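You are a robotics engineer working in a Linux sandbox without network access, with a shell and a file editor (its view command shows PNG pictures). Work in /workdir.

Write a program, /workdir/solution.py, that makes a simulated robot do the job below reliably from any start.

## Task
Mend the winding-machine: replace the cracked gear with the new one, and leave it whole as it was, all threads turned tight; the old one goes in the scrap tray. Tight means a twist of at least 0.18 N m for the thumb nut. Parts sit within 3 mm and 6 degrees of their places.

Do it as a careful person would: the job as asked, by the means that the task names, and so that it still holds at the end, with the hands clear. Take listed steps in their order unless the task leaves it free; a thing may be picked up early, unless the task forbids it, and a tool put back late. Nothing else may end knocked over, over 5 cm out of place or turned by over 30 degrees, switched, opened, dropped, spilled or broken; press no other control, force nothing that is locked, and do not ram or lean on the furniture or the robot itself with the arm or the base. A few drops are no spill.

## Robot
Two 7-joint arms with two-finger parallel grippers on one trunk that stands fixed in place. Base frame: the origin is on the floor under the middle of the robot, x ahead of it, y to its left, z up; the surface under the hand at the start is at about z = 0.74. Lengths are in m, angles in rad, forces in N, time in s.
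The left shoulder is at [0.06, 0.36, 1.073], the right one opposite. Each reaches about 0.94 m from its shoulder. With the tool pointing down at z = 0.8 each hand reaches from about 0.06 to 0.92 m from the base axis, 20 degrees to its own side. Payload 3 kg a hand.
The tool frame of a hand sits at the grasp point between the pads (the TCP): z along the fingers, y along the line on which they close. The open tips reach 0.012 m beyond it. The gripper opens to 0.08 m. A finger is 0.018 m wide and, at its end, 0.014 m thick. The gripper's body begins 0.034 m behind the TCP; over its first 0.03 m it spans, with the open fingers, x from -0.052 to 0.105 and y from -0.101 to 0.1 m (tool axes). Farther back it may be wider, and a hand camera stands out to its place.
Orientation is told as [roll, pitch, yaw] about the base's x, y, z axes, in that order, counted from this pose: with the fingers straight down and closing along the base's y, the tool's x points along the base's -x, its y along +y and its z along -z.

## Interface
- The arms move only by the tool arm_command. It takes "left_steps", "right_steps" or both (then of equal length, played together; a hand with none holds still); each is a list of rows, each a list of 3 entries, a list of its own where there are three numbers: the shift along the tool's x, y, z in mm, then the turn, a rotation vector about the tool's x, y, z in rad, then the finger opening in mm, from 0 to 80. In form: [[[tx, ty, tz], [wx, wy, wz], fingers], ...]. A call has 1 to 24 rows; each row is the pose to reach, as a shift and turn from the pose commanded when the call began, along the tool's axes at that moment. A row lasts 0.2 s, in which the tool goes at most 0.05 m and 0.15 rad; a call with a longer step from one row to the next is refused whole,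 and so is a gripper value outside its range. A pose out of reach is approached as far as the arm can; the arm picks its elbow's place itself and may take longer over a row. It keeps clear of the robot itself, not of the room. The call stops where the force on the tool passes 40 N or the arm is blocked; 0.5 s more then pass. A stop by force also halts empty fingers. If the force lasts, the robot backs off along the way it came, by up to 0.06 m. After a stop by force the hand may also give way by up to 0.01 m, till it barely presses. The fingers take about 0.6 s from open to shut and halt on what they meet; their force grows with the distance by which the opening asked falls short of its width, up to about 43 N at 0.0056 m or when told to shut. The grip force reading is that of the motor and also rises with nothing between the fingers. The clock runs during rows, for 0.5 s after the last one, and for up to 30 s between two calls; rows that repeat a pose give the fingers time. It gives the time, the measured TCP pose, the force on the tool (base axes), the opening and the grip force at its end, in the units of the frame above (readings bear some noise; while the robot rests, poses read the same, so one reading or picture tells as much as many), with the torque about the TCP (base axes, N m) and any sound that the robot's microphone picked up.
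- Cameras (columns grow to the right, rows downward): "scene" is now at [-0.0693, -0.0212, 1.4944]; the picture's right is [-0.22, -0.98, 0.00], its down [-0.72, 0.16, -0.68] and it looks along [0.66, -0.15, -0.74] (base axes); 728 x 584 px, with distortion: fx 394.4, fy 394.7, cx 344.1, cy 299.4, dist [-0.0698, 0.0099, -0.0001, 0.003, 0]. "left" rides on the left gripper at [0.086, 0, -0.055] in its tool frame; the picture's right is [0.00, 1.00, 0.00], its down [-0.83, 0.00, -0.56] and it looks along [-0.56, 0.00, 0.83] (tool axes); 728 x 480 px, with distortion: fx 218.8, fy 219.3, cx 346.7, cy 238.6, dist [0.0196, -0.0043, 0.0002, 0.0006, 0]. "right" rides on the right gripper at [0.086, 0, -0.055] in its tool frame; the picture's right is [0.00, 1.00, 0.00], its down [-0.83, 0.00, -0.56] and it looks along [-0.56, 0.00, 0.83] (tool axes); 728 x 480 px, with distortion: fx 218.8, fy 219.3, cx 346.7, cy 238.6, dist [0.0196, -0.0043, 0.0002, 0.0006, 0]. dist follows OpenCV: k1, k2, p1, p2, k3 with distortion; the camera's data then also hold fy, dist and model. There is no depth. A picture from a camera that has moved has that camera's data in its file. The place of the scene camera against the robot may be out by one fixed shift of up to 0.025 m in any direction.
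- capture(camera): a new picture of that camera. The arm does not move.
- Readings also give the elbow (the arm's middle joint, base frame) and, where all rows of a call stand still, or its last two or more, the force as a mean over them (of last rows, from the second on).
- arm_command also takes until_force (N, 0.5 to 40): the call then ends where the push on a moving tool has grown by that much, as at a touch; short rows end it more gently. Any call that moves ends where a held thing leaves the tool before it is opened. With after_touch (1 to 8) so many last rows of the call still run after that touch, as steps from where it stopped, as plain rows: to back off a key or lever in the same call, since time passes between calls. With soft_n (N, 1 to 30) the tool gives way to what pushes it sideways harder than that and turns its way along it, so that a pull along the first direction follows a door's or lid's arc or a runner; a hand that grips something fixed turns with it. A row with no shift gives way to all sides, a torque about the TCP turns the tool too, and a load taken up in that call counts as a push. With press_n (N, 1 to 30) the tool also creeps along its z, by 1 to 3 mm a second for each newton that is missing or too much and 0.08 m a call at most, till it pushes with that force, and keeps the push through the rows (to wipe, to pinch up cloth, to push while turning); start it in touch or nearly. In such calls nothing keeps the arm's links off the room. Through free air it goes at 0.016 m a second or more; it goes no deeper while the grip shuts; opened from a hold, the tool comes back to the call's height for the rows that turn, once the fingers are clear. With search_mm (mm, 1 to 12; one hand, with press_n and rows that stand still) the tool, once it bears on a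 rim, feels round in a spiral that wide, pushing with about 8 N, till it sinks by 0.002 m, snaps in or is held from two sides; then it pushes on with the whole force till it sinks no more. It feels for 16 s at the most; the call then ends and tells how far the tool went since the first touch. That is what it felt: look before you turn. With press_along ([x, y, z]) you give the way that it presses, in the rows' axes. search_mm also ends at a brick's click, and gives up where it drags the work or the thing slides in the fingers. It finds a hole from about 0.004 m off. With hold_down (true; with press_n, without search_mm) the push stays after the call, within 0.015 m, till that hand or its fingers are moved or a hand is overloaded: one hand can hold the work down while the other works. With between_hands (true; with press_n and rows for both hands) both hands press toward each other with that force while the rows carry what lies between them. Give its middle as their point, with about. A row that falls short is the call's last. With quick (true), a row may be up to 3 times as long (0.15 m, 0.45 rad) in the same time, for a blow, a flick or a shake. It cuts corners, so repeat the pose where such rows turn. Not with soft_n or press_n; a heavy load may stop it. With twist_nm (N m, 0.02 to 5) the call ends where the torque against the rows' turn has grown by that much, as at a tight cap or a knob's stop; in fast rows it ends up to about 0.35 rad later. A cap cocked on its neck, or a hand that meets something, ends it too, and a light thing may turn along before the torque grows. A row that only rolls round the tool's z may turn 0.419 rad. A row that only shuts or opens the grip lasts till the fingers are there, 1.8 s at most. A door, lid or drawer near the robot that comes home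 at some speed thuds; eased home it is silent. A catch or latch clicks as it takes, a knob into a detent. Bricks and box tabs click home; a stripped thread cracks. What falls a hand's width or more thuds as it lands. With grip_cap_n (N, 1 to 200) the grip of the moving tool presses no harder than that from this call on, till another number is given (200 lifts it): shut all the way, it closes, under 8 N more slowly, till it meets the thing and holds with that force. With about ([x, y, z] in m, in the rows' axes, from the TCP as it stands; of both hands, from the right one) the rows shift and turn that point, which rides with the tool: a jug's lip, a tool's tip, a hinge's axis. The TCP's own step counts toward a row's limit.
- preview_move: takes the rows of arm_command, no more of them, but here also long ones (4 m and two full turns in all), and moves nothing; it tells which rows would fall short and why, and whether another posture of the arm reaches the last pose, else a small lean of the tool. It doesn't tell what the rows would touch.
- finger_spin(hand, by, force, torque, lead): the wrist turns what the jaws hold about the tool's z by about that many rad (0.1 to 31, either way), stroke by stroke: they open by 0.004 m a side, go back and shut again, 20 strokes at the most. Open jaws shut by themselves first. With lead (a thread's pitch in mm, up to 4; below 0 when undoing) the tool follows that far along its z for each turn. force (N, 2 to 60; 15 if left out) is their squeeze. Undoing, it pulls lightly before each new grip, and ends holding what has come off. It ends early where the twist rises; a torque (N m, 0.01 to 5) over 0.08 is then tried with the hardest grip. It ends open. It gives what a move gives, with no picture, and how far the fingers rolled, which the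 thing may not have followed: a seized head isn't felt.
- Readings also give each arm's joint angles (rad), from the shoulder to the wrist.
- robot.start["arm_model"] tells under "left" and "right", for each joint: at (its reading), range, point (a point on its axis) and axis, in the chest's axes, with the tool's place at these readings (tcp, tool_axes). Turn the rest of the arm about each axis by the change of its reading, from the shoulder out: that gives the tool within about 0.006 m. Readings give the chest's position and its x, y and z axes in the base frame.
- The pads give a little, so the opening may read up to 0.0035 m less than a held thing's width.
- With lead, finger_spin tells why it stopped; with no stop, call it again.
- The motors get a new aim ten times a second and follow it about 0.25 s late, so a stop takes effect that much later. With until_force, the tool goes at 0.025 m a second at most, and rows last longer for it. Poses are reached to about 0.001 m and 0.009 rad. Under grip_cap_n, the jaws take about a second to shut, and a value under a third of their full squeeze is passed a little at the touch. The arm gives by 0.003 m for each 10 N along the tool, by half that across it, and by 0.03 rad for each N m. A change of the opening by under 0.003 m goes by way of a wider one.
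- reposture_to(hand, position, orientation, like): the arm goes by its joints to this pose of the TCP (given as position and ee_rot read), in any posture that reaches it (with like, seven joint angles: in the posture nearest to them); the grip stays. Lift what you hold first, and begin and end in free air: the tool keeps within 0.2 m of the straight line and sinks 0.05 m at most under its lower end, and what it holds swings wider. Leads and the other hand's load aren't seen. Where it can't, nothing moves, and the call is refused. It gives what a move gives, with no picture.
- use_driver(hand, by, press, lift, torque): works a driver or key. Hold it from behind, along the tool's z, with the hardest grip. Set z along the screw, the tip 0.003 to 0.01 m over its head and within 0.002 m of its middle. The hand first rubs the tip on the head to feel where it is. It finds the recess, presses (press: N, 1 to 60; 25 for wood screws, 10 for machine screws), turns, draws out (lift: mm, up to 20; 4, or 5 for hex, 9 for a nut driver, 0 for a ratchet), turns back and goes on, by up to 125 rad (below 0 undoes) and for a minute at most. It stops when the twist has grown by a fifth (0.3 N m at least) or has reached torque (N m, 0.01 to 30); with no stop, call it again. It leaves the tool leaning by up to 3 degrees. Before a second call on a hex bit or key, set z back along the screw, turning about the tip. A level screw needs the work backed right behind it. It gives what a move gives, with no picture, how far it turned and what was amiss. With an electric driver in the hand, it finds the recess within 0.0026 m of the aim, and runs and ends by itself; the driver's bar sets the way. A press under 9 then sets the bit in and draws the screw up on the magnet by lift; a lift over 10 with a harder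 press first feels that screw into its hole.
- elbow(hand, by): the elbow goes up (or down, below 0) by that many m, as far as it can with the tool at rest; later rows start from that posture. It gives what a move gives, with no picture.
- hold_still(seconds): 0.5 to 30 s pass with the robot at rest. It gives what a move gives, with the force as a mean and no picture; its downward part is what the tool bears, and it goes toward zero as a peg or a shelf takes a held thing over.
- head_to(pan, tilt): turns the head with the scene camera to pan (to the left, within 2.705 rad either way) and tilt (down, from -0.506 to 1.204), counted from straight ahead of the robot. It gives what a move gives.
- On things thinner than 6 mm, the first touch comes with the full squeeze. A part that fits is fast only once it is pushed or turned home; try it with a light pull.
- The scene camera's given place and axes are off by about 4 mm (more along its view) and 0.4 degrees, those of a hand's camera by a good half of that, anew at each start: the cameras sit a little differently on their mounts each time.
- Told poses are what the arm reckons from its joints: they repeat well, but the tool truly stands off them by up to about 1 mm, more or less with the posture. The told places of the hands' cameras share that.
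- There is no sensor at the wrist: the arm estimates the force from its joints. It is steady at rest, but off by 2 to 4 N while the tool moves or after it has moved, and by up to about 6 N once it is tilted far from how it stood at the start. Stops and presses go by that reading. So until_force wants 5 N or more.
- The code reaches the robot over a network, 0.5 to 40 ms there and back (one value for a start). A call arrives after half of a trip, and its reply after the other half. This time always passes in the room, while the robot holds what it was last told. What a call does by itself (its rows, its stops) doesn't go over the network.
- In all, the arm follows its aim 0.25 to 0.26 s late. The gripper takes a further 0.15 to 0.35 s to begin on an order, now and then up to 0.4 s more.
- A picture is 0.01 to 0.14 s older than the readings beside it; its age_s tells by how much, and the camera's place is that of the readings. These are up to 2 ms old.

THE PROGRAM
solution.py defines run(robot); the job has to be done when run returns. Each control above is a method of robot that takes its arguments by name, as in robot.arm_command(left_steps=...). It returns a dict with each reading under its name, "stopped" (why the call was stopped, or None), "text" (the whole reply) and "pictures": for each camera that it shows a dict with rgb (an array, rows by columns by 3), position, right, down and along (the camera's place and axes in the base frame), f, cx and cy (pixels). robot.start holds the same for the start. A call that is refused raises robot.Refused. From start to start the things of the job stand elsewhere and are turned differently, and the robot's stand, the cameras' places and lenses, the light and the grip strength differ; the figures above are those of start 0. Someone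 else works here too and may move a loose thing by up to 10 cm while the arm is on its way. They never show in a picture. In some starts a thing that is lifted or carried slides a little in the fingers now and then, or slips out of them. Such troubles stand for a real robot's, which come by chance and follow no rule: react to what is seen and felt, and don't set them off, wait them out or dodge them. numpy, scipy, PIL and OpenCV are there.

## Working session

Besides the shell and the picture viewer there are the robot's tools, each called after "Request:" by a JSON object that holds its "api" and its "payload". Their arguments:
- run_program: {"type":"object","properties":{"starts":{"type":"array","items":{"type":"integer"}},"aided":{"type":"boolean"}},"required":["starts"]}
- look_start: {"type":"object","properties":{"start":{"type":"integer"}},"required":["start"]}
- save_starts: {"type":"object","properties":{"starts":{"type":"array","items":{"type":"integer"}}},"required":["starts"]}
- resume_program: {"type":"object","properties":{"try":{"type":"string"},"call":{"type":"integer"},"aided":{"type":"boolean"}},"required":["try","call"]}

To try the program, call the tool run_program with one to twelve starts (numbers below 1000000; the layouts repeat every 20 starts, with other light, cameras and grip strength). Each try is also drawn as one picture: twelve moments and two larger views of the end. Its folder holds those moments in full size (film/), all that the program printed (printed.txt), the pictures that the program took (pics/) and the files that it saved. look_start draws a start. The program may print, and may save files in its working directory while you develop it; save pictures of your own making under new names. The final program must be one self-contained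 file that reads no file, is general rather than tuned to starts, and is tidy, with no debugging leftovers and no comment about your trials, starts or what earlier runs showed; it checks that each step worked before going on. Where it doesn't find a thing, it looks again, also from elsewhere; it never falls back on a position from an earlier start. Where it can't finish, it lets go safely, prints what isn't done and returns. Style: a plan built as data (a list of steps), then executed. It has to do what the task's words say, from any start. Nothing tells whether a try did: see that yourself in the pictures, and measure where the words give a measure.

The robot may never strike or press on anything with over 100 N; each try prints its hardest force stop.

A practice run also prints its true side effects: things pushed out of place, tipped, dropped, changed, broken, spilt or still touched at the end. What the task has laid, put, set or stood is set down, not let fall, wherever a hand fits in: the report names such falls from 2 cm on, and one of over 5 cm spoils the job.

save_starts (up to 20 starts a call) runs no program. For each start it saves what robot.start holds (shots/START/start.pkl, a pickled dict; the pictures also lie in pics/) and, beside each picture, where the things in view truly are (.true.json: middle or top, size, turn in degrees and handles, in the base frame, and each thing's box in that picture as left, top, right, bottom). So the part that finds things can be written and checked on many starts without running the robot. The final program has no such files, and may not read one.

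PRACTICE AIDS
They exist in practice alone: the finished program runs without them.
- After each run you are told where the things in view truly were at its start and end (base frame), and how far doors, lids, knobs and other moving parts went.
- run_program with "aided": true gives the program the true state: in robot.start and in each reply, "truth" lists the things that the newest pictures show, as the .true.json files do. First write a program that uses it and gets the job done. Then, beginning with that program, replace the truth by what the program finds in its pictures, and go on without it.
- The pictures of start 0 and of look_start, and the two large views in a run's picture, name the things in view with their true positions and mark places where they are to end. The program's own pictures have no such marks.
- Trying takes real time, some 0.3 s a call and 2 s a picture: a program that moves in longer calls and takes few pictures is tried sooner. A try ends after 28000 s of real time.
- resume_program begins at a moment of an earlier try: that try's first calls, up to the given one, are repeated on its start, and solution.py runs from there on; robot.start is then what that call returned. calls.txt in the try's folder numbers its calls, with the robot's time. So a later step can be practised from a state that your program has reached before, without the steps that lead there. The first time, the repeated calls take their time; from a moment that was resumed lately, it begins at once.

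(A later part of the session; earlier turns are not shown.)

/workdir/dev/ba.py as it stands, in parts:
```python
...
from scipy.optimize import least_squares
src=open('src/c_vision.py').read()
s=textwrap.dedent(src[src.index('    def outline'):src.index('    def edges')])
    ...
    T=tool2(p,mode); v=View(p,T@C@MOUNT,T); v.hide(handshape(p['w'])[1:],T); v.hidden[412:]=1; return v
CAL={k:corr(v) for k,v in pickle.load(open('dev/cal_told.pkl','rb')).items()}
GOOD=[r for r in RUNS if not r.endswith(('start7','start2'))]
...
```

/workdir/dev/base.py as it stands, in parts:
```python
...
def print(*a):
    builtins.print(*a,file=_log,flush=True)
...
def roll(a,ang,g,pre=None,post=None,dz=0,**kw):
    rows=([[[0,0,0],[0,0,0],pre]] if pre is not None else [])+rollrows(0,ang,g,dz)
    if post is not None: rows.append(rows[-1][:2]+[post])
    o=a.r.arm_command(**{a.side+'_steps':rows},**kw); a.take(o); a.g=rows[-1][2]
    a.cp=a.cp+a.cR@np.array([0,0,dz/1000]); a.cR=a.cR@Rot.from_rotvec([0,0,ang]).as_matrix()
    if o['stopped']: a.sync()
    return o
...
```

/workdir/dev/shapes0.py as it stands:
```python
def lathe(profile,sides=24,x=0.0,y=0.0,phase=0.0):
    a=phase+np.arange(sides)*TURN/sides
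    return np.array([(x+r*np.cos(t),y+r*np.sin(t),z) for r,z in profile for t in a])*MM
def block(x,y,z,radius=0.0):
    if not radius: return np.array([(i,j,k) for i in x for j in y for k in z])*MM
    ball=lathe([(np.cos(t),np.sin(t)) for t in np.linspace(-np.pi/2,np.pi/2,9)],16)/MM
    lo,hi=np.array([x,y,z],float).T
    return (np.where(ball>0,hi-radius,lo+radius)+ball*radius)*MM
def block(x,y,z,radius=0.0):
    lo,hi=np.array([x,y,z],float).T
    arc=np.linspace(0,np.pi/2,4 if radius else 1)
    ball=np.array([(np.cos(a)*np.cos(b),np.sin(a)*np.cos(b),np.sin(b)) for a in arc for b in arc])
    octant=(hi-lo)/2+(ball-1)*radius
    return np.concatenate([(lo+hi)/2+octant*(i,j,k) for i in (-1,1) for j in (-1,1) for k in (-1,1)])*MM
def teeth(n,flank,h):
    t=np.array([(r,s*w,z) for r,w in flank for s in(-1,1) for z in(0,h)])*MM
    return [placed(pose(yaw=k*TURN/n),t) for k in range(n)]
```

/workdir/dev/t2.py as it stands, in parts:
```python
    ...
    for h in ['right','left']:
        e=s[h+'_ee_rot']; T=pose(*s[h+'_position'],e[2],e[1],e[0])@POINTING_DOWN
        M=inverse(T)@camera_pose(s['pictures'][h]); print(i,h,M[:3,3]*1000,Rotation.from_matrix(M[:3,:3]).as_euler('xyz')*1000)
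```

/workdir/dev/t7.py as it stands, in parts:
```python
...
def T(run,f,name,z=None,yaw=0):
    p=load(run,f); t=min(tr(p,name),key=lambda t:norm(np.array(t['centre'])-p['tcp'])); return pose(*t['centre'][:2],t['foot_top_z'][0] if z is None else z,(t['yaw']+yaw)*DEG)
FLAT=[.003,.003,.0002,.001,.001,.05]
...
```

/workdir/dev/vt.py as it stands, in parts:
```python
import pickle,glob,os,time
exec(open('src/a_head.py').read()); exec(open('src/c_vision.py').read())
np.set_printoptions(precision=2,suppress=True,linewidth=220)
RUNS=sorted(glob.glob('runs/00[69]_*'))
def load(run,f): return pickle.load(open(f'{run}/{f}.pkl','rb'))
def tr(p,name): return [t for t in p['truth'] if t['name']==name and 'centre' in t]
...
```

View /workdir/v/c.png

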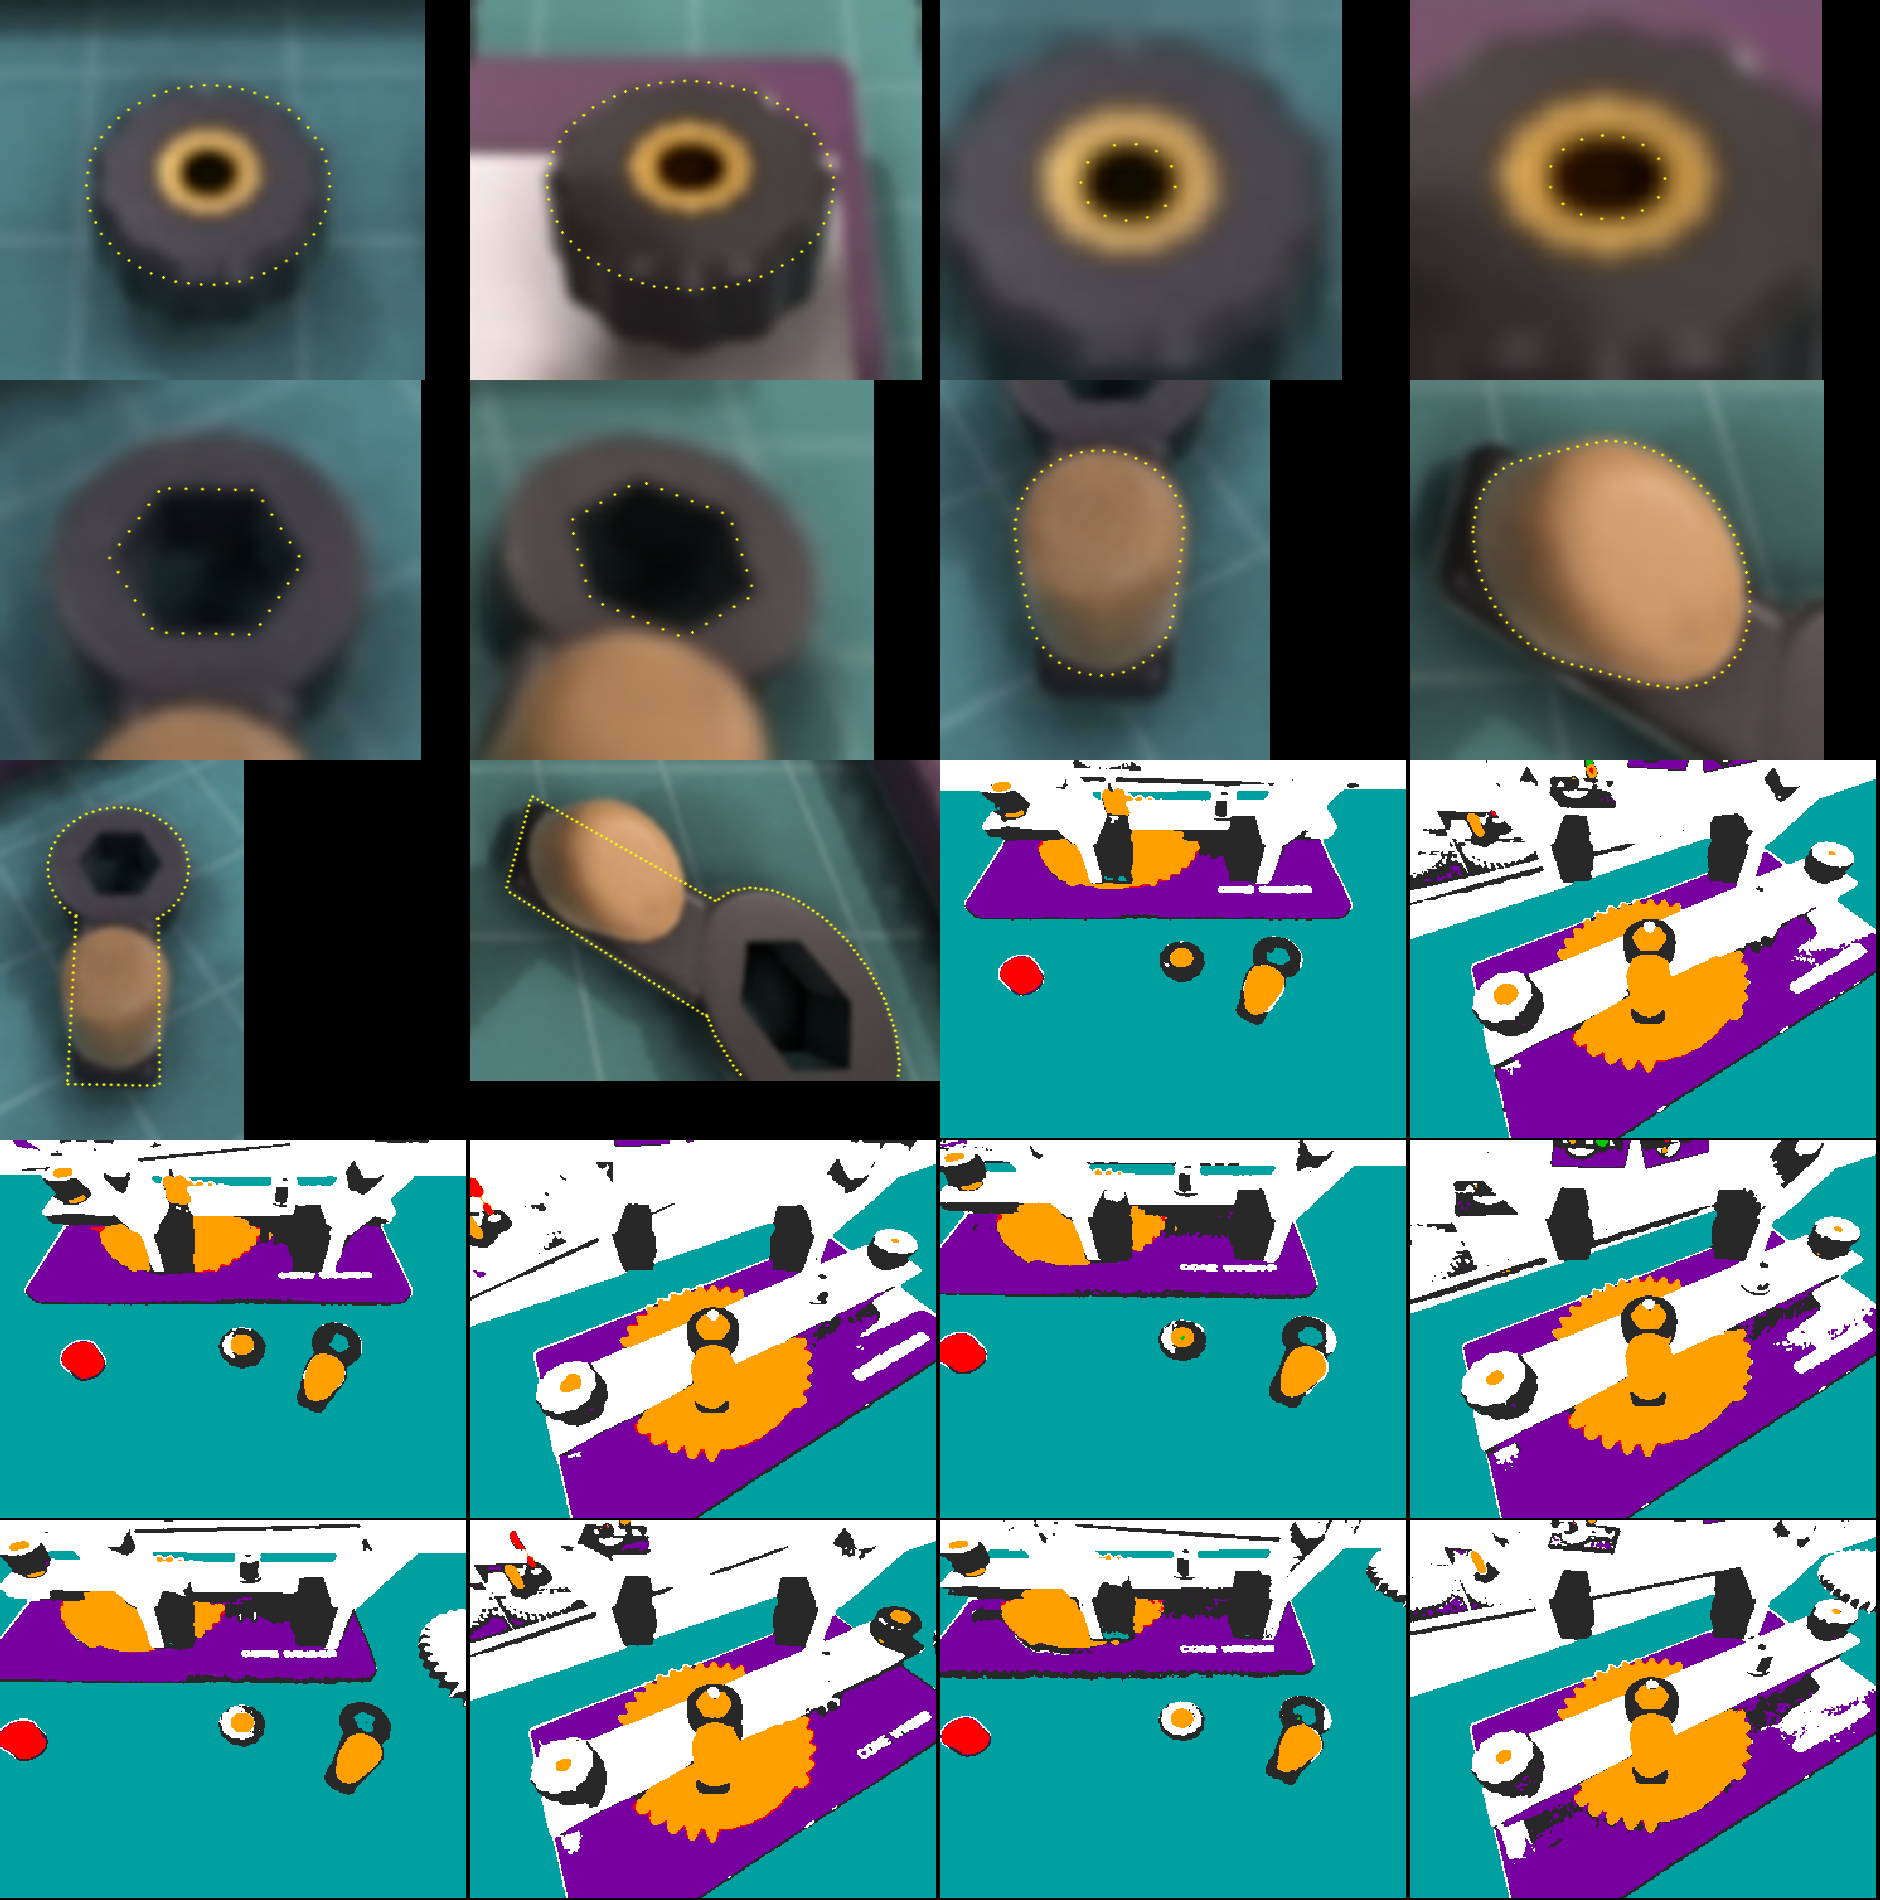

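```bash
cd /workdir; mkdir -p dev/old; cp src/a_head.py src/c_vision.py dev/old/; sed -i "s#src/a_head.py#dev/old/a_head.py#; s#src/c_vision.py#dev/old/c_vision.py#" dev/vt.py dev/ba.py
cat > src/a_head.py <<'E'
"""Mend the cone winder: strip it down to the cracked gear, swap that gear, build it up again.

PLAN, at the end of this file, lists the steps. Each step looks at what it is about to handle,
does its work, and checks the outcome; a step that went wrong is tried again from what is seen.

Frames are 4x4 matrices in the robot's base frame, all with z up in their usual attitude.
A part's frame lies on its axis at its foot. The winder's lies under the middle of its plate,
y along the bridge. A hand's lies at the TCP, y along the closing line, x away from its camera.
"""
import copy
from dataclasses import dataclass
from functools import cached_property

import cv2
import numpy as np
from scipy.spatial import ConvexHull, cKDTree
from scipy.spatial.transform import Rotation

MM = 0.001
DEG = np.pi / 180
TURN = 2 * np.pi


class Setback(Exception):
    """Something did not go as expected; the step may be tried again."""


# ---------------------------------------------------------------- geometry

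inverse = np.linalg.inv
norm = np.linalg.norm


def pose(x=0.0, y=0.0, z=0.0, yaw=0.0, pitch=0.0, roll=0.0):
    result = np.eye(4)
    result[:3, :3] = Rotation.from_euler("xyz", [roll, pitch, yaw]).as_matrix()
    result[:3, 3] = x, y, z
    return result


def placed(frame, points):
    return np.asarray(points, float) @ frame[:3, :3].T + frame[:3, 3]


def nudged(frame, shift=(0, 0, 0), turn=(0, 0, 0)):
    """The frame shifted along the base's axes and turned about them at its own origin."""
    result = frame.copy()
    result[:3, :3] = Rotation.from_rotvec(turn).as_matrix() @ frame[:3, :3]
    result[:3, 3] += shift
    return result


def raised(frame, height):
    return nudged(frame, (0, 0, height))


def levelled(frame):
    return pose(*frame[:3, 3], yaw_of(frame))


def gap(start, end):
    """Shift and turn, in the base's axes, that take one frame to the other."""
    turn = Rotation.from_matrix(end[:3, :3] @ start[:3, :3].T).as_rotvec()
    return end[:3, 3] - start[:3, 3], turn


def apart(a, b):
    """Level distance between two frames."""
    return norm(a[:2, 3] - b[:2, 3])


def above(a, b):
    return a[2, 3] - b[2, 3]


def yaw_of(frame):
    return np.arctan2(-frame[0, 1], frame[1, 1])


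def tilt_of(frame):
    return np.arccos(np.clip(frame[2, 2], -1, 1))


def wrapped(angle, period=TURN):
    return (angle + period / 2) % period - period / 2


E
cat > src/b_parts.py <<'E'
# ---------------------------------------------------------------- the things of the job
# A shape is a list of convex pieces, each given by its corners. Sizes here are written in mm.

def lathe(*profile, sides=24, x=0.0, y=0.0, phase=0.0):
    """A turned piece from (radius, height) pairs."""
    angles = phase + np.arange(sides) * TURN / sides
    return np.array([(x + r * np.cos(a), y + r * np.sin(a), z) for r, z in profile for a in angles]) * MM


def block(x, y, z, rounding=0.0):
    low, high = np.array([x, y, z], float).T
    arc = np.linspace(0, TURN / 4, 4 if rounding else 1)
    ball = np.array([(np.cos(a) * np.cos(b), np.sin(a) * np.cos(b), np.sin(b)) for a in arc for b in arc])
    corner = (high - low) / 2 + (ball - 1) * rounding
    sides = [(i, j, k) for i in (-1, 1) for j in (-1, 1) for k in (-1, 1)]
    return np.concatenate([(low + high) / 2 + corner * side for side in sides]) * MM


def toothed(count, root, flank, z):
    """The top face of a wheel; flank holds (radius, half width) pairs of one tooth."""
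    tooth = np.array([(r, side * half, z) for r, half in flank for side in (-1, 1)]) * MM
    return [lathe((root, z), sides=2 * count)] + [placed(pose(yaw=k * TURN / count), tooth) for k in range(count)]


def filled(shape, spacing=5 * MM):
    """Points all through a shape."""
    points = []
    for piece in shape:
        axes = [np.linspace(a, b, 2 + int((b - a) / spacing)) for a, b in zip(piece.min(0), piece.max(0))]
        grid = np.stack(np.meshgrid(*axes), -1).reshape(-1, 3)
        faces = ConvexHull(piece).equations
        points.append(grid[(grid @ faces[:, :3].T + faces[:, 3]).max(1) < 0.8 * MM])
    return np.concatenate(points)


MAT, PURPLE, GREEN, RED, ORANGE, LIGHT, DARK = range(7)
BRIGHTER, DARKER, UNLIKE = "brighter", "darker", "unlike"


@dataclass(eq=False)
class Kind:
    """What a thing looks like and how it is held."""
    solid: list
    colours: tuple
    marks: list             # outlines to match: (shape, its colours or how it differs from around it)
    period: float = 0.0     # turn after which its outline looks the same; 0 if it is round
    grip: float = 0.0       # height of the TCP over its foot
    width: float = 0.0      # between the pads
    opening: float = 0.0
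    grip_turn: float = 0.0  # between two directions from which it can be held; 0 if any will do
    entry: float = 0.0      # height over its seat at which it is free of the winder
    lean: float = 0.0       # pitch in which it comes to rest

    @cached_property
    def points(self):
        return filled(self.solid)

    @cached_property
    def height(self):
        return self.points[:, 2].max()


AXLE_Y, PINION_Y, STUD_Y = 30.0, -42.6, 100.0
HEX_TOP = lathe((8.1, 35), sides=6)
HUB = [lathe((9.6, 0), (9.6, 24)), lathe((8.1, 24), (8.1, 35), sides=6)]
HUB_BORE = [([lathe((3.4, 35))], DARKER)]
GEAR_FACE = toothed(36, 50.1, [(49, 2.9), (53.5, 1.9), (56.3, 0.75)], 9.1)
PINION_FACE = toothed(12, 14.4, [(13.5, 2.0), (17.5, 1.9), (20.65, 0.8)], 8.6)
PLATE = [block((-65.2, 65.2), (-125.3, 125.3), (2.3, 16.2), rounding=4.8)]
PINS = [lathe((3, 16), (3, 62), y=AXLE_Y)] + [lathe((7, 16), (7, 32), (3, 52), y=y) for y in (-STUD_Y, STUD_Y)]
TRAY_BODY = [np.concatenate([lathe((10, 1), (12, 19), x=x, y=y) for x in (-68.3, 68.3) for y in (-63, 63)])]
CONE_BODY = [lathe((22, 0), (22, 13.4)), lathe((18, 10), (13.5, 76), (12.9, 80), (11.2, 81.6))]
CAP_BODY = [lathe((8.8, 0), (8.8, 12.2), (7, 13))]
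NUT_KNOB = [lathe((12.9, 6), (12.9, 15.5))]
CRANK_HANDLE = [lathe((8, 14), (8, 37), (5.6, 40), x=-34.6)]
BRIDGE_HOLES = [lathe((r, 8), y=y) for r, y in ((10.1, AXLE_Y), (10.1, PINION_Y), (3.6, STUD_Y), (3.6, -STUD_Y))]


def gear_kind(colour):
    return Kind([lathe((56.3, 0), (56.3, 9))] + HUB, (colour,), [(GEAR_FACE, (colour,))], period=10 * DEG,
                grip=36.5 * MM, width=14 * MM, opening=34 * MM, grip_turn=60 * DEG, entry=44 * MM)


NEW_GEAR, CRACKED_GEAR = gear_kind(LIGHT), gear_kind(ORANGE)
WINDER = Kind(PLATE + PINS, (PURPLE,), [(PLATE, (PURPLE,))], period=180 * DEG)
TRAY = Kind(TRAY_BODY, (LIGHT, DARK), [(TRAY_BODY, (LIGHT, DARK)), (TRAY_BODY, UNLIKE)], period=180 * DEG)
PINION = Kind([lathe((20.6, 0), (20.6, 9))] + HUB, (LIGHT,), [(PINION_FACE + HUB, (LIGHT,))], period=30 * DEG)
CONE = Kind(CONE_BODY, (GREEN,), [(CONE_BODY, (GREEN,))],
            grip=57 * MM, width=30 * MM, opening=50 * MM, entry=11 * MM)
CAP = Kind(CAP_BODY, (RED,), [(CAP_BODY, (RED,))],
           grip=14.5 * MM, width=17.2 * MM, opening=34 * MM, entry=8 * MM)
NUT = Kind(NUT_KNOB + [lathe((7, 0), (7, 6))], (DARK, LIGHT, ORANGE),
           [(NUT_KNOB, DARKER), ([lathe((5.55, 16.2))], BRIGHTER), ([lathe((3, 16.2))], DARKER)],
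           grip=15 * MM, width=25.2 * MM, opening=36 * MM, entry=12 * MM)
CRANK = Kind([lathe((14, 0), (14, 11)), block((-42.4, 0), (-8, 8), (2, 9))] + CRANK_HANDLE, (DARK, LIGHT, ORANGE),
             [([lathe((14, 10.3)), block((-42.4, 0), (-8, 8), (6.6, 6.6))], DARKER),
              ([lathe((8.3, 11.2), sides=6, phase=90 * DEG)], UNLIKE), (CRANK_HANDLE, UNLIKE)],
             period=360 * DEG, grip=13.5 * MM, width=28 * MM, opening=44 * MM, grip_turn=180 * DEG,
             entry=20 * MM, lean=-4 * DEG)
BRIDGE = Kind([block((-18, 18), (-116, 116), (0, 8))], (LIGHT,),
              [([block((-18.1, 18.1), (-116.1, 116.1), (7.9, 7.9))], (LIGHT,)), (BRIDGE_HOLES, DARKER)],
              period=360 * DEG, grip=13.5 * MM, width=36 * MM, opening=50 * MM, grip_turn=180 * DEG, entry=30 * MM)


E
cat > src/c_vision.py <<'E'
# ---------------------------------------------------------------- seeing

# Typical log(red / green) and log(blue / green) of each hue; grey is split by brightness.
HUES = np.array([(MAT, -0.43, 0.01), (PURPLE, 0.24, 0.24), (GREEN, -0.27, -0.45), (RED, 0.62, 0.05),
                 (ORANGE, 0.28, -0.33), (LIGHT, 0.04, 0.02)], np.float32)
# How far a guess may be out, in shift and in turn.
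STANDING = (5 * MM, 5 * MM, 0.15 * MM, 0.001, 0.001, 0.1)
ADRIFT = (5 * MM, 5 * MM, 5 * MM, 0.2, 0.2, 0.2)


def sample(image, pixels, border=cv2.BORDER_CONSTANT):
    """The image's values at a table of pixel positions."""
    table = np.clip(pixels, -99, 9999).astype(np.float32)
    return cv2.remap(image, table, None, cv2.INTER_LINEAR, borderMode=border)


def camera_frame(picture):
    frame = pose(*picture["position"])
    axes = np.array([picture["right"], picture["down"], picture["along"]], float).T
    frame[:3, :3] = Rotation.from_matrix(axes).as_matrix()
    return frame


class View:
    """A picture, the frame of its camera, and a colour label for each pixel."""

    def __init__(self, picture, camera):
        self.camera = camera
        self.focal = np.array([picture["f"], picture.get("fy", picture["f"])])
        self.middle = np.array([picture["cx"], picture["cy"]]) - 0.5
        self.dist = np.asarray(picture.get("dist", np.zeros(5)), float)
        self.rgb = cv2.GaussianBlur(np.asarray(picture["rgb"], np.float32), (0, 0), 0.7)
        self.visible = np.ones(self.rgb.shape[:2], np.float32)
        self.labels = self.label_colours()
        self.masks = {}

    def label_colours(self):
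        logs = np.log(self.rgb + 4)
        chroma = logs[..., [0, 2]] - logs[..., [1]]
        brightness = self.rgb.mean(2)
        mat = (chroma[..., 0] < -0.28) & (abs(chroma[..., 1]) < 0.2)
        level = brightness.mean()
        if mat.sum() > 2000:
            chroma -= (np.median(chroma[mat][::9], 0) - HUES[0, 1:]) * (0.5, 1)
            level = np.median(brightness[mat][::9])
        nearest = np.argmax(chroma @ HUES[:, 1:].T - (HUES[:, 1:] ** 2).sum(1) / 2, 2)
        labels = HUES[:, 0].astype(np.uint8)[nearest]
        labels[(labels == LIGHT) & (brightness < 0.72 * level)] = DARK
        return labels

    def mask(self, colours):
        if colours not in self.masks:
            self.masks[colours] = np.isin(np.arange(DARK + 1), colours).astype(np.float32)[self.labels]
        return self.masks[colours]

    def within(self, frame):
        """The same picture for points that are given in another frame."""
        view = copy.copy(self)
        view.camera = inverse(frame) @ self.camera
        return view

    def pixels(self, points):
        """Where points appear; those behind the camera or far off its axis land far outside."""
        local = placed(inverse(self.camera), points)
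        flat = local[..., :2] / np.maximum(local[..., 2:], 4 * MM)
        x, y = np.clip(flat[..., 0], -2.2, 2.2), np.clip(flat[..., 1], -2.2, 2.2)
        k1, k2, p1, p2, k3 = self.dist
        r2 = np.minimum(x * x + y * y, 4.8)
        radial = 1 + r2 * (k1 + r2 * (k2 + r2 * k3))
        skew = np.stack([2 * p1 * x * y + p2 * (r2 + 2 * x * x), p1 * (r2 + 2 * y * y) + 2 * p2 * x * y], -1)
        return (flat * radial[..., None] + skew) * self.focal + self.middle

    def hide(self, shape, frame):
        """Leave out of all matching the pixels that this shape covers."""
        for piece in shape:
            corners = np.clip(self.pixels(placed(frame, piece)), -20000, 20000)
            hull = cv2.convexHull(np.round(corners).astype(np.int32))
            cv2.fillConvexPoly(self.visible, hull, 0)
            cv2.polylines(self.visible, [hull], True, 0, 3)

    def shows(self, pixels):
        return sample(self.visible, pixels[None])[0] > 0.99

    def outline(self, shape, frame):
        """Points along the visible silhouette of a shape, and their outward normals in the picture."""
        corners = placed(frame, np.concatenate(shape))
        local = placed(inverse(self.camera), corners)
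        depth = np.maximum(local[:, 2:], 4 * MM)
        flat = local[:, :2] / depth * self.focal
        rims, samples, first = [], [], 0
        for owner, piece in enumerate(shape):
            a = first + cv2.convexHull(flat[first:first + len(piece)].astype(np.float32), returnPoints=False)[:, 0]
            b = np.roll(a, -1)
            first += len(piece)
            length = norm(flat[b] - flat[a], axis=1) + 1e-9
            outward = (flat[b] - flat[a])[:, ::-1] * (1, -1) / length[:, None]
            rims.append((outward, (outward * flat[a]).sum(1)))
            ends = np.cumsum(length)
            count = int(np.clip(ends[-1] / 2, 4, 500))
            along = (np.arange(count) + 0.5) * ends[-1] / count
            edge = np.searchsorted(ends, along)
            back = ((ends[edge] - along) / length[edge])[:, None]
            a, b = a[edge], b[edge]
            share = back / depth[a] / (back / depth[a] + (1 - back) / depth[b])
            samples.append((corners[a] * share + corners[b] * (1 - share), flat[a] * back + flat[b] * (1 - back),
                            outward[edge], np.full(count, owner)))
        points, pixels, normals, owners = map(np.concatenate, zip(*samples))
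        at = self.pixels(points)
        free = self.shows(at - 2 * normals) & self.shows(at + 2 * normals)
        for owner, (outward, offset) in enumerate(rims):
            free &= (owners == owner) | (((pixels + normals) @ outward.T - offset).max(1) > 0)
        return points[free], normals[free]

    def edges(self, pixels, normals, look, reach):
        """How far along each normal a rim with this look lies, and whether there is one."""
        steps = np.arange(-reach - 2.5, reach + 2.6, 0.5)
        line = pixels[:, None] + steps[:, None] * normals[:, None]
        colour = sample(self.rgb, line, cv2.BORDER_REPLICATE)
        contrast = colour[:, :-8] - colour[:, 8:]
        contrast /= norm(contrast, axis=2, keepdims=True) + 1e-6
        slope = ((colour[:, 2:-6] - colour[:, 6:-2]) * contrast).sum(2)
        before, peak, after, steps = slope[:, :-2], slope[:, 1:-1], slope[:, 2:], steps[5:-5]
        merit = np.minimum(peak, 40) * (peak >= np.maximum(before, after)) * (peak > 6)
        merit *= 1 - 0.5 * abs(steps) / reach
        if look in (BRIGHTER, DARKER):
            merit *= (contrast[:, 1:-1].sum(2) > 0) == (look == BRIGHTER)
        elif look != UNLIKE:
            inside = sample(self.mask(look), line)
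            gate = inside[:, :-10] * (1 - inside[:, 10:])
            merit *= gate * (gate > 0.4)
        best = np.arange(len(line)), np.argmax(merit, 1)
        fine = (after - before)[best] / np.maximum(4 * (2 * peak - before - after)[best], 1e-3)
        return steps[best[1]] + np.clip(fine, -0.25, 0.25), merit[best] > 0

    def misfit(self, shape, look, frame, reach):
        """Outline points, how far a shift moves each across the outline, their misses, and which were found."""
        points, normals = self.outline(shape, frame)
        if not len(points):
            return points, points, np.zeros(0), np.zeros(0, bool)
        at = self.pixels(points)
        moved = self.pixels(points[:, None] + np.eye(3) * 1e-5) - at[:, None]
        return (points, (moved * normals[:, None]).sum(2) / 1e-5) + self.edges(at, normals, look, reach)


def coverage(views, colours, points):
    """For each row of points, the share of the visible ones that show one of the colours."""
    hits, seen = 0.0, 1e-3
    for view in views:
        pixels = view.pixels(points)
        hits = hits + sample(view.mask(colours) * view.visible, pixels).sum(1)
        seen = seen + sample(view.visible, pixels).sum(1)
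    return hits / np.maximum(seen, points.shape[1] / 3)


def robust_step(slope, miss, found, doubt, strayed, reach):
    """The change of parameters that explains the misses, heedless of stray ones, within the doubt."""
    stiffness, step = 1 / np.square(doubt), np.zeros(len(doubt))
    for scale in (reach, reach / 2, reach / 3, reach / 4, reach / 4):
        weighted = slope.T * (found / (1 + ((miss - slope @ step) / scale) ** 2))
        step = np.linalg.solve(weighted @ slope + np.diag(stiffness), weighted @ miss - stiffness * strayed)
    return step


@dataclass
class Match:
    frame: np.ndarray
    share: float  # of the visible outline that lies on fitting edges


def match(views, marks, guess, doubt=STANDING, reaches=(8, 5, 3, 2, 2)):
    """Move a thing's outlines from a guessed frame onto the edges in the pictures."""
    frame = guess
    for reach in reaches:
        rows = [[view.misfit(shape, look, frame, reach) for view in views] for shape, look in marks]
        points, slope, miss, found = map(np.concatenate, zip(*sum(rows, [])))
        slope = np.hstack([slope, np.cross(points - frame[:3, 3], slope)])
        step = robust_step(slope, miss, found, doubt, np.concatenate(gap(guess, frame)), reach)
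        frame = nudged(frame, step[:3], step[3:])
    ends = np.cumsum([sum(len(row[0]) for row in mark) for mark in rows])
    hits = np.split(found & (abs(miss - slope @ step) < 1.1), ends[:-1])
    shares = [mark.mean() for mark in hits if len(mark) >= 8]
    return Match(frame, float(np.mean(shares)) if shares and ends[-1] >= 20 else 0.0)


def best(matches):
    return max(matches, key=lambda found: found.share)


def match_turned(views, kind, guess, doubt=STANDING):
    """Like match, for a thing that may be turned any way about its axis."""
    count = int(np.clip(kind.period / (15 * DEG), 3, 24)) if kind.period else 1
    turns = wrapped(np.arange(count) / count, 1) * kind.period
    rough = best(match(views, kind.marks, nudged(guess, turn=(0, 0, turn)), doubt, (8, 4, 2)) for turn in turns)
    return match(views, kind.marks, rough.frame, doubt, (4, 2, 2))


def guesses(views, kind, spots, attitudes, count=5):
    """Frames, one of the attitudes on one of the spots, at which a patch of the thing's colours fits it."""
    compass = lathe((1, 0), sides=16) / MM
    scored = []
    for attitude in attitudes:
        points = placed(attitude, kind.points)
        middle = points.mean(0)
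        inner = middle + 0.85 * (np.random.default_rng(0).permutation(points)[:48] - middle)
        outer = points[np.argmax(points @ compass.T, 0)] + 9 * MM * compass
        outer = np.concatenate([outer, (outer + np.roll(outer, 1, 0)) / 2])
        near = spots[coverage(views, kind.colours, spots[:, None] + inner[:6]) > 0.3][:, None]
        if len(near):
            score = coverage(views, kind.colours, near + inner) - coverage(views, kind.colours, near + outer)
            scored += [(score[k], nudged(attitude, near[k, 0]), middle + near[k, 0]) for k in np.argsort(-score)[:40]]
    kept = []
    for score, frame, middle in sorted(scored, key=lambda entry: -entry[0]):
        if score > 0.25 and len(kept) < count and all(norm(middle - other) > 15 * MM for _, other in kept):
            kept.append((frame, middle))
    return [frame for frame, _ in kept]


def hexagon_yaw(view, frame, yaws):
    """Of these yaws, the one at which the edges of a wheel's hexagon show best."""
    bore = match([view], HUB_BORE, frame, (0.5 * MM, 0.5 * MM) + STANDING[2:], (2, 2))
    place = (bore.frame if bore.share > 0.7 else frame)[:3, 3]
    along = np.linspace(0.15, 0.85, 9)[:, None]
    scores = []
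    for yaw in yaws:
        top = placed(pose(*place, yaw), HEX_TOP)
        front = top[np.argsort(norm(top - view.camera[:3, 3], axis=1))[:3]]
        starts = view.pixels(np.concatenate([top, front]))[:, None]
        runs = view.pixels(np.concatenate([np.roll(top, 1, 0), front - (0, 0, 10 * MM)]))[:, None] - starts
        across = runs[..., ::-1] * (1, -1) / norm(runs, axis=2, keepdims=True)
        sides = [sample(view.rgb, starts + runs * along + side * across) for side in (-0.8, 0.8)]
        scores.append(np.sqrt(norm((sides[0] - sides[1]).mean(1), axis=1) + 1).sum())
    return yaws[int(np.argmax(scores))]


E
cat > dev/v2.py <<'E'
import pickle,glob,os,time,sys
for f in sorted(glob.glob('src/*.py')): exec(compile(open(f).read(),f,'exec'))
np.set_printoptions(precision=2,suppress=True,linewidth=220)
RUNS=sorted(glob.glob('runs/00[69]_*'))
def load(run,f): return pickle.load(open(f'{run}/{f}.pkl','rb'))
def tr(p,name): return [t for t in p['truth'] if t['name']==name and 'centre' in t]
M0=pose(.0856,0,-.0554,np.pi/2,0,-0.5974); PD=pose(pitch=np.pi)
CAL={k:nudged(np.eye(4),v[:3]*MM,v[3:6]*MM) for k,v in pickle.load(open('dev/cal_told.pkl','rb')).items()}
def V(run,f,cal=True):
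    p=load(run,f); T=camera_frame(p)@inverse(M0); T[:3,3]=p['tcp']; v=View(p,T@(CAL[run] if cal else np.eye(4))@M0); v.hand=T@PD; v.p=p
    w=p['w']*500
    for s in(-1,1):
        v.hide([np.array([(x,s*(w+y),z) for x in(-10,10) for y,z in[(0,13),(15,13),(0,-11),(18,-11)]])*MM,np.array([(k*x,s*(w+y),z) for k in(-1,1) for x,y,z in[(10,6,-9),(10,17,-6),(15,20,-36),(15,48,-36),(12,36,-18)]])*MM],T)
    v.visible[412:]=0; return v
def draw(view,items,size=(470,380),pad=14,label=''):
    pts=[view.pixels(view.outline(s,F)[0]) for s,F in items]
    al=np.concatenate(pts+[np.zeros((0,2))])
    if not len(al): al=np.array([[0,0],[727,479.]])
    x0,y0=np.maximum(al.min(0).astype(int)-pad,0); x1,y1=al.max(0).astype(int)+pad
    im=view.rgb[y0:y1,x0:x1,::-1].astype(np.uint8)
    sc=min(size[0]/im.shape[1],size[1]/im.shape[0])
    im=cv2.resize(im,None,fx=sc,fy=sc,interpolation=cv2.INTER_CUBIC)
    for q,c in zip(pts,[(0,255,255),(255,0,255),(0,0,255),(255,255,0)]*9):
        for u in q: cv2.circle(im,tuple(np.round(((u-[x0,y0]+0.5)*sc-0.5)*8).astype(int)),6,c,-1,cv2.LINE_AA,3)
    im=im[::-1,::-1].copy()
    cv2.putText(im,label,(2,11),0,0.4,(0,0,0),3);cv2.putText(im,label,(2,11),0,0.4,(255,255,255),1)
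    return im
def sheet(ims,cols,out='v/c.png'):
    H=max(i.shape[0] for i in ims);W=max(i.shape[1] for i in ims)
    ims=[np.pad(i,((0,H-i.shape[0]),(0,W-i.shape[1]),(0,0))) for i in ims]
    while len(ims)%cols: ims.append(np.zeros_like(ims[0]))
    cv2.imwrite(out,np.vstack([np.hstack(ims[i:i+cols]) for i in range(0,len(ims),cols)]))
def TT(v,name,z=None,yaw=90):
    t=min(tr(v.p,name),key=lambda t:norm(np.array(t['centre'])-v.p['tcp'])); return pose(*t['centre'][:2],t['foot_top_z'][0] if z is None else z,(t['yaw']+yaw)*DEG)
E
cat > dev/t8.py <<'E'
exec(open('dev/v2.py').read())
rng=np.random.default_rng(1)
for f,name,kind,z in [('cone_over','winding cone',CONE,.793),('cone_park','winding cone',CONE,.751),('cap_over','axle cap',CAP,.805),('cap_park','axle cap',CAP,.751),('crank_over','crank',CRANK,.792),('crank_park','crank',CRANK,.751),('nut0_over','thumb nut',NUT,.791),('nut1_over','thumb nut',NUT,.791),('nut0_park','thumb nut',NUT,.751),('bridge_over','gear bridge',BRIDGE,.783),('bridge_park','gear bridge',BRIDGE,.751),('open_front','cracked gear',CRACKED_GEAR,.769),('gear_top','gear',NEW_GEAR,.751),('bare_front','pinion',PINION,.769),('open_front','pinion',PINION,.769)]+[(f,'winder base',WINDER,.751) for f in ['cone_over','cap_over','nut0_over','nut1_over','bridge_over','bridge_up','cap_park']]:
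    E=[];S=[];W=[];t=0
    for run in RUNS:
        v=V(run,f); G=TT(v,name,z,180 if kind is CRANK else 90)
        if kind is CRANK: G=G@pose(.0164,0,.001,pitch=-4*DEG)
        if kind is CRACKED_GEAR: G=G@pose(-.003)
        t0=time.time(); m=match([v],kind.marks,nudged(G,np.r_[rng.normal(0,.0012,2),0],(0,0,rng.normal(0,.01)))); t+=time.time()-t0
        d=np.concatenate(gap(G,m.frame))*1000; E.append(d[[0,1,5]]); S.append(m.share)
        W.append(max(match([v],kind.marks,nudged(G,(.016*np.cos(a),.016*np.sin(a),0))).share*(1) for a in rng.uniform(0,7,2)))
    print(f.ljust(11),name[-8:].ljust(8),'mean',np.mean(E,0),'max',np.abs(E).max(0),'share',np.sort(S)[[0,1,5,-1]],'wrong',np.sort(W)[-3:],'%.2fs'%(t/11))
E
python dev/t8.py
```

```text
cone_over   ing cone mean [  0.12   0.35 -26.94] max [ 1.38  1.07 53.75] share [0.87 0.9  0.93 0.96] wrong [0.94 0.95 0.95] 0.01s
cone_park   ing cone mean [0.55 0.17 3.05] max [ 2.06  1.01 77.85] share [0.93 0.95 0.96 0.99] wrong [0.96 0.97 0.97] 0.01s
cap_over    axle cap mean [-0.24  0.07 -8.71] max [ 0.98  0.93 33.51] share [0.71 0.78 0.85 0.91] wrong [0.25 0.6  0.69] 0.00s
cap_park    axle cap mean [-0.25  0.16 -0.03] max [ 1.89  0.9  25.62] share [0.93 0.98 1.   1.  ] wrong [0.23 0.24 0.3 ] 0.00s
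crank_over  crank    mean [ 0.77 -0.27  9.65] max [ 1.82  0.86 14.75] share [0.74 0.75 0.76 0.8 ] wrong [0.37 0.38 0.39] 0.01s
crank_park  crank    mean [-0.04  0.47 10.36] max [  1.28   5.97 136.82] share [0.47 0.77 0.79 0.83] wrong [0.38 0.39 0.46] 0.01s
nut0_over   humb nut mean [-0.06  0.14 -7.42] max [ 1.06  0.9  91.03] share [0.93 0.96 0.97 0.99] wrong [0.3  0.31 0.33] 0.01s
nut1_over   humb nut mean [ 0.07  0.14 31.05] max [ 1.25  1.21 68.46] share [0.95 0.95 0.97 1.  ] wrong [0.32 0.35 0.38] 0.01s
nut0_park   humb nut mean [-0.09  0.17  9.97] max [ 1.24  0.84 53.78] share [0.91 0.94 0.97 1.  ] wrong [0.37 0.41 0.41] 0.01s
bridge_over r bridge mean [ 0.06 -0.18  0.51] max [1.29 0.68 5.42] share [0.79 0.81 0.83 0.85] wrong [0.5  0.51 0.51] 0.01s
bridge_park r bridge mean [-0.25  0.19  1.2 ] max [0.99 1.14 5.64] share [1. 1. 1. 1.] wrong [0.48 0.49 0.53] 0.01s
open_front  ked gear mean [-0.25 -0.03 -0.38] max [1.06 0.93 9.23] share [0.54 0.54 0.55 0.59] wrong [0.06 0.06 0.08] 0.03s
gear_top    gear     mean [-0.11 -0.07  2.4 ] max [1.29 2.07 8.86] share [0.75 0.86 0.92 0.93] wrong [0.07 0.07 0.07] 0.03s
bare_front  pinion   mean [ 0.17 -0.04 -5.14] max [ 1.95  0.76 40.54] share [0.2  0.76 0.85 0.95] wrong [0.09 0.09 0.1 ] 0.01s
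open_front  pinion   mean [ 0.09  0.12 -1.35] max [1.44 1.17 4.45] share [0.81 0.83 0.9  0.98] wrong [0.1  0.1  0.11] 0.01s
cone_over   der base mean [-0.15 -0.04  0.09] max [1.2  0.81 1.4 ] share [0.71 0.73 0.74 0.76] wrong [0.51 0.52 0.52] 0.01s
cap_over    der base mean [-0.09 -0.12 -0.31] max [1.14 1.   1.71] share [0.61 0.7  0.72 0.78] wrong [0.54 0.68 0.71] 0.01s
nut0_over   der base mean [ 1.04 -0.13 -2.5 ] max [ 2.33  0.69 10.19] share [0.61 0.62 0.73 0.83] wrong [0.51 0.57 0.62] 0.01s
nut1_over   der base mean [ 0.55 -0.02  1.71] max [ 2.67  1.06 10.23] share [0.62 0.64 0.7  0.82] wrong [0.5  0.53 0.55] 0.01s
bridge_over der base mean [ 0.23 -0.66 -2.38] max [1.57 2.05 4.77] share [0.89 0.89 0.91 0.93] wrong [0.85 0.92 0.93] 0.01s
bridge_up   der base mean [ 0.17 -4.2  -2.27] max [1.51 7.86 5.28] share [0.84 0.85 0.87 0.89] wrong [0.59 0.85 0.9 ] 0.01s
cap_park    der base mean [-0.1   0.17  1.58] max [ 4.1   1.16 22.28] share [0.26 0.33 0.54 0.73] wrong [0.54 0.57 0.67] 0.01s
```

```bash
cd /workdir; cat > dev/t9.py <<'E'
exec(open('dev/v2.py').read())
def hidep(v,W,full=True):
    v.hide(BRIDGE.solid,W@pose(0,0,.032)); v.hide(NEW_GEAR.solid,W@pose(0,.03,.018))
    for y in(-.1,.1): v.hide(NUT.solid,W@pose(0,y,.04))
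    if full: v.hide(CONE.solid,W@pose(0,-.0426,.042))
R={};ims=[]
for run in RUNS:
    vs={f:V(run,f) for f in ['cal0','cal1','cal2','cal3','cone_over','cone_grip','cap_over','crank_over','nut0_over']}
    G=TT(vs['cal0'],'winder base')
    for f,v in vs.items(): hidep(v,G,f[:3] in('cal','con'))
    W=match(list(vs.values())[:4],WINDER.marks,G).frame
    for f,v in vs.items():
        m=match([v],WINDER.marks,G); R.setdefault(f,[]).append(np.r_[np.concatenate(gap(W,m.frame))[[0,1,2,5]]*1000,m.share])
        if f in('nut0_over','cone_over','cal0') and run in RUNS[3:6]:
            P=v.outline(PLATE,W)[0]; c=v.pixels(placed(W,(-.065,-.09,.005))).astype(int); im=cv2.resize(v.p['rgb'][c[1]-15:c[1]+20,c[0]-70:c[0]+30,::-1],None,fx=6,fy=6,interpolation=cv2.INTER_CUBIC)
            for u in v.pixels(P): cv2.circle(im,tuple(np.round((u-c+(70,15)+.5)*6-.5).astype(int)),1,(0,255,255),-1)
            ims.append(im[::-1,::-1])
for f,r in R.items(): print(f.ljust(10),np.mean(r,0),np.std(r,0))
sheet(ims,3)
E
python dev/t9.py
```

```text
cal0       [0.13 0.21 0.07 0.92 0.88] [0.33 0.19 0.06 1.75 0.05]
cal1       [ 0.18 -0.01 -0.02  2.1   0.94] [0.11 0.14 0.08 2.63 0.02]
cal2       [-0.06 -0.07  0.06  0.3   0.89] [0.12 0.17 0.07 0.85 0.03]
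cal3       [-0.2   0.21  0.01 -1.22  0.99] [0.23 0.18 0.08 1.07 0.01]
cone_over  [-0.2   0.12  0.05  1.28  0.97] [0.2  0.13 0.1  1.14 0.02]
cone_grip  [0.05 0.16 0.14 1.2  0.85] [0.57 0.34 0.18 0.97 0.06]
cap_over   [-0.14  0.04  0.2   0.87  0.91] [0.19 0.3  0.13 1.1  0.05]
crank_over [-0.18 -0.12  0.19  1.77  0.94] [0.42 0.28 0.12 1.52 0.03]
nut0_over  [ 0.9   0.02 -0.02 -1.34  0.85] [0.63 0.3  0.12 5.18 0.1 ]
```

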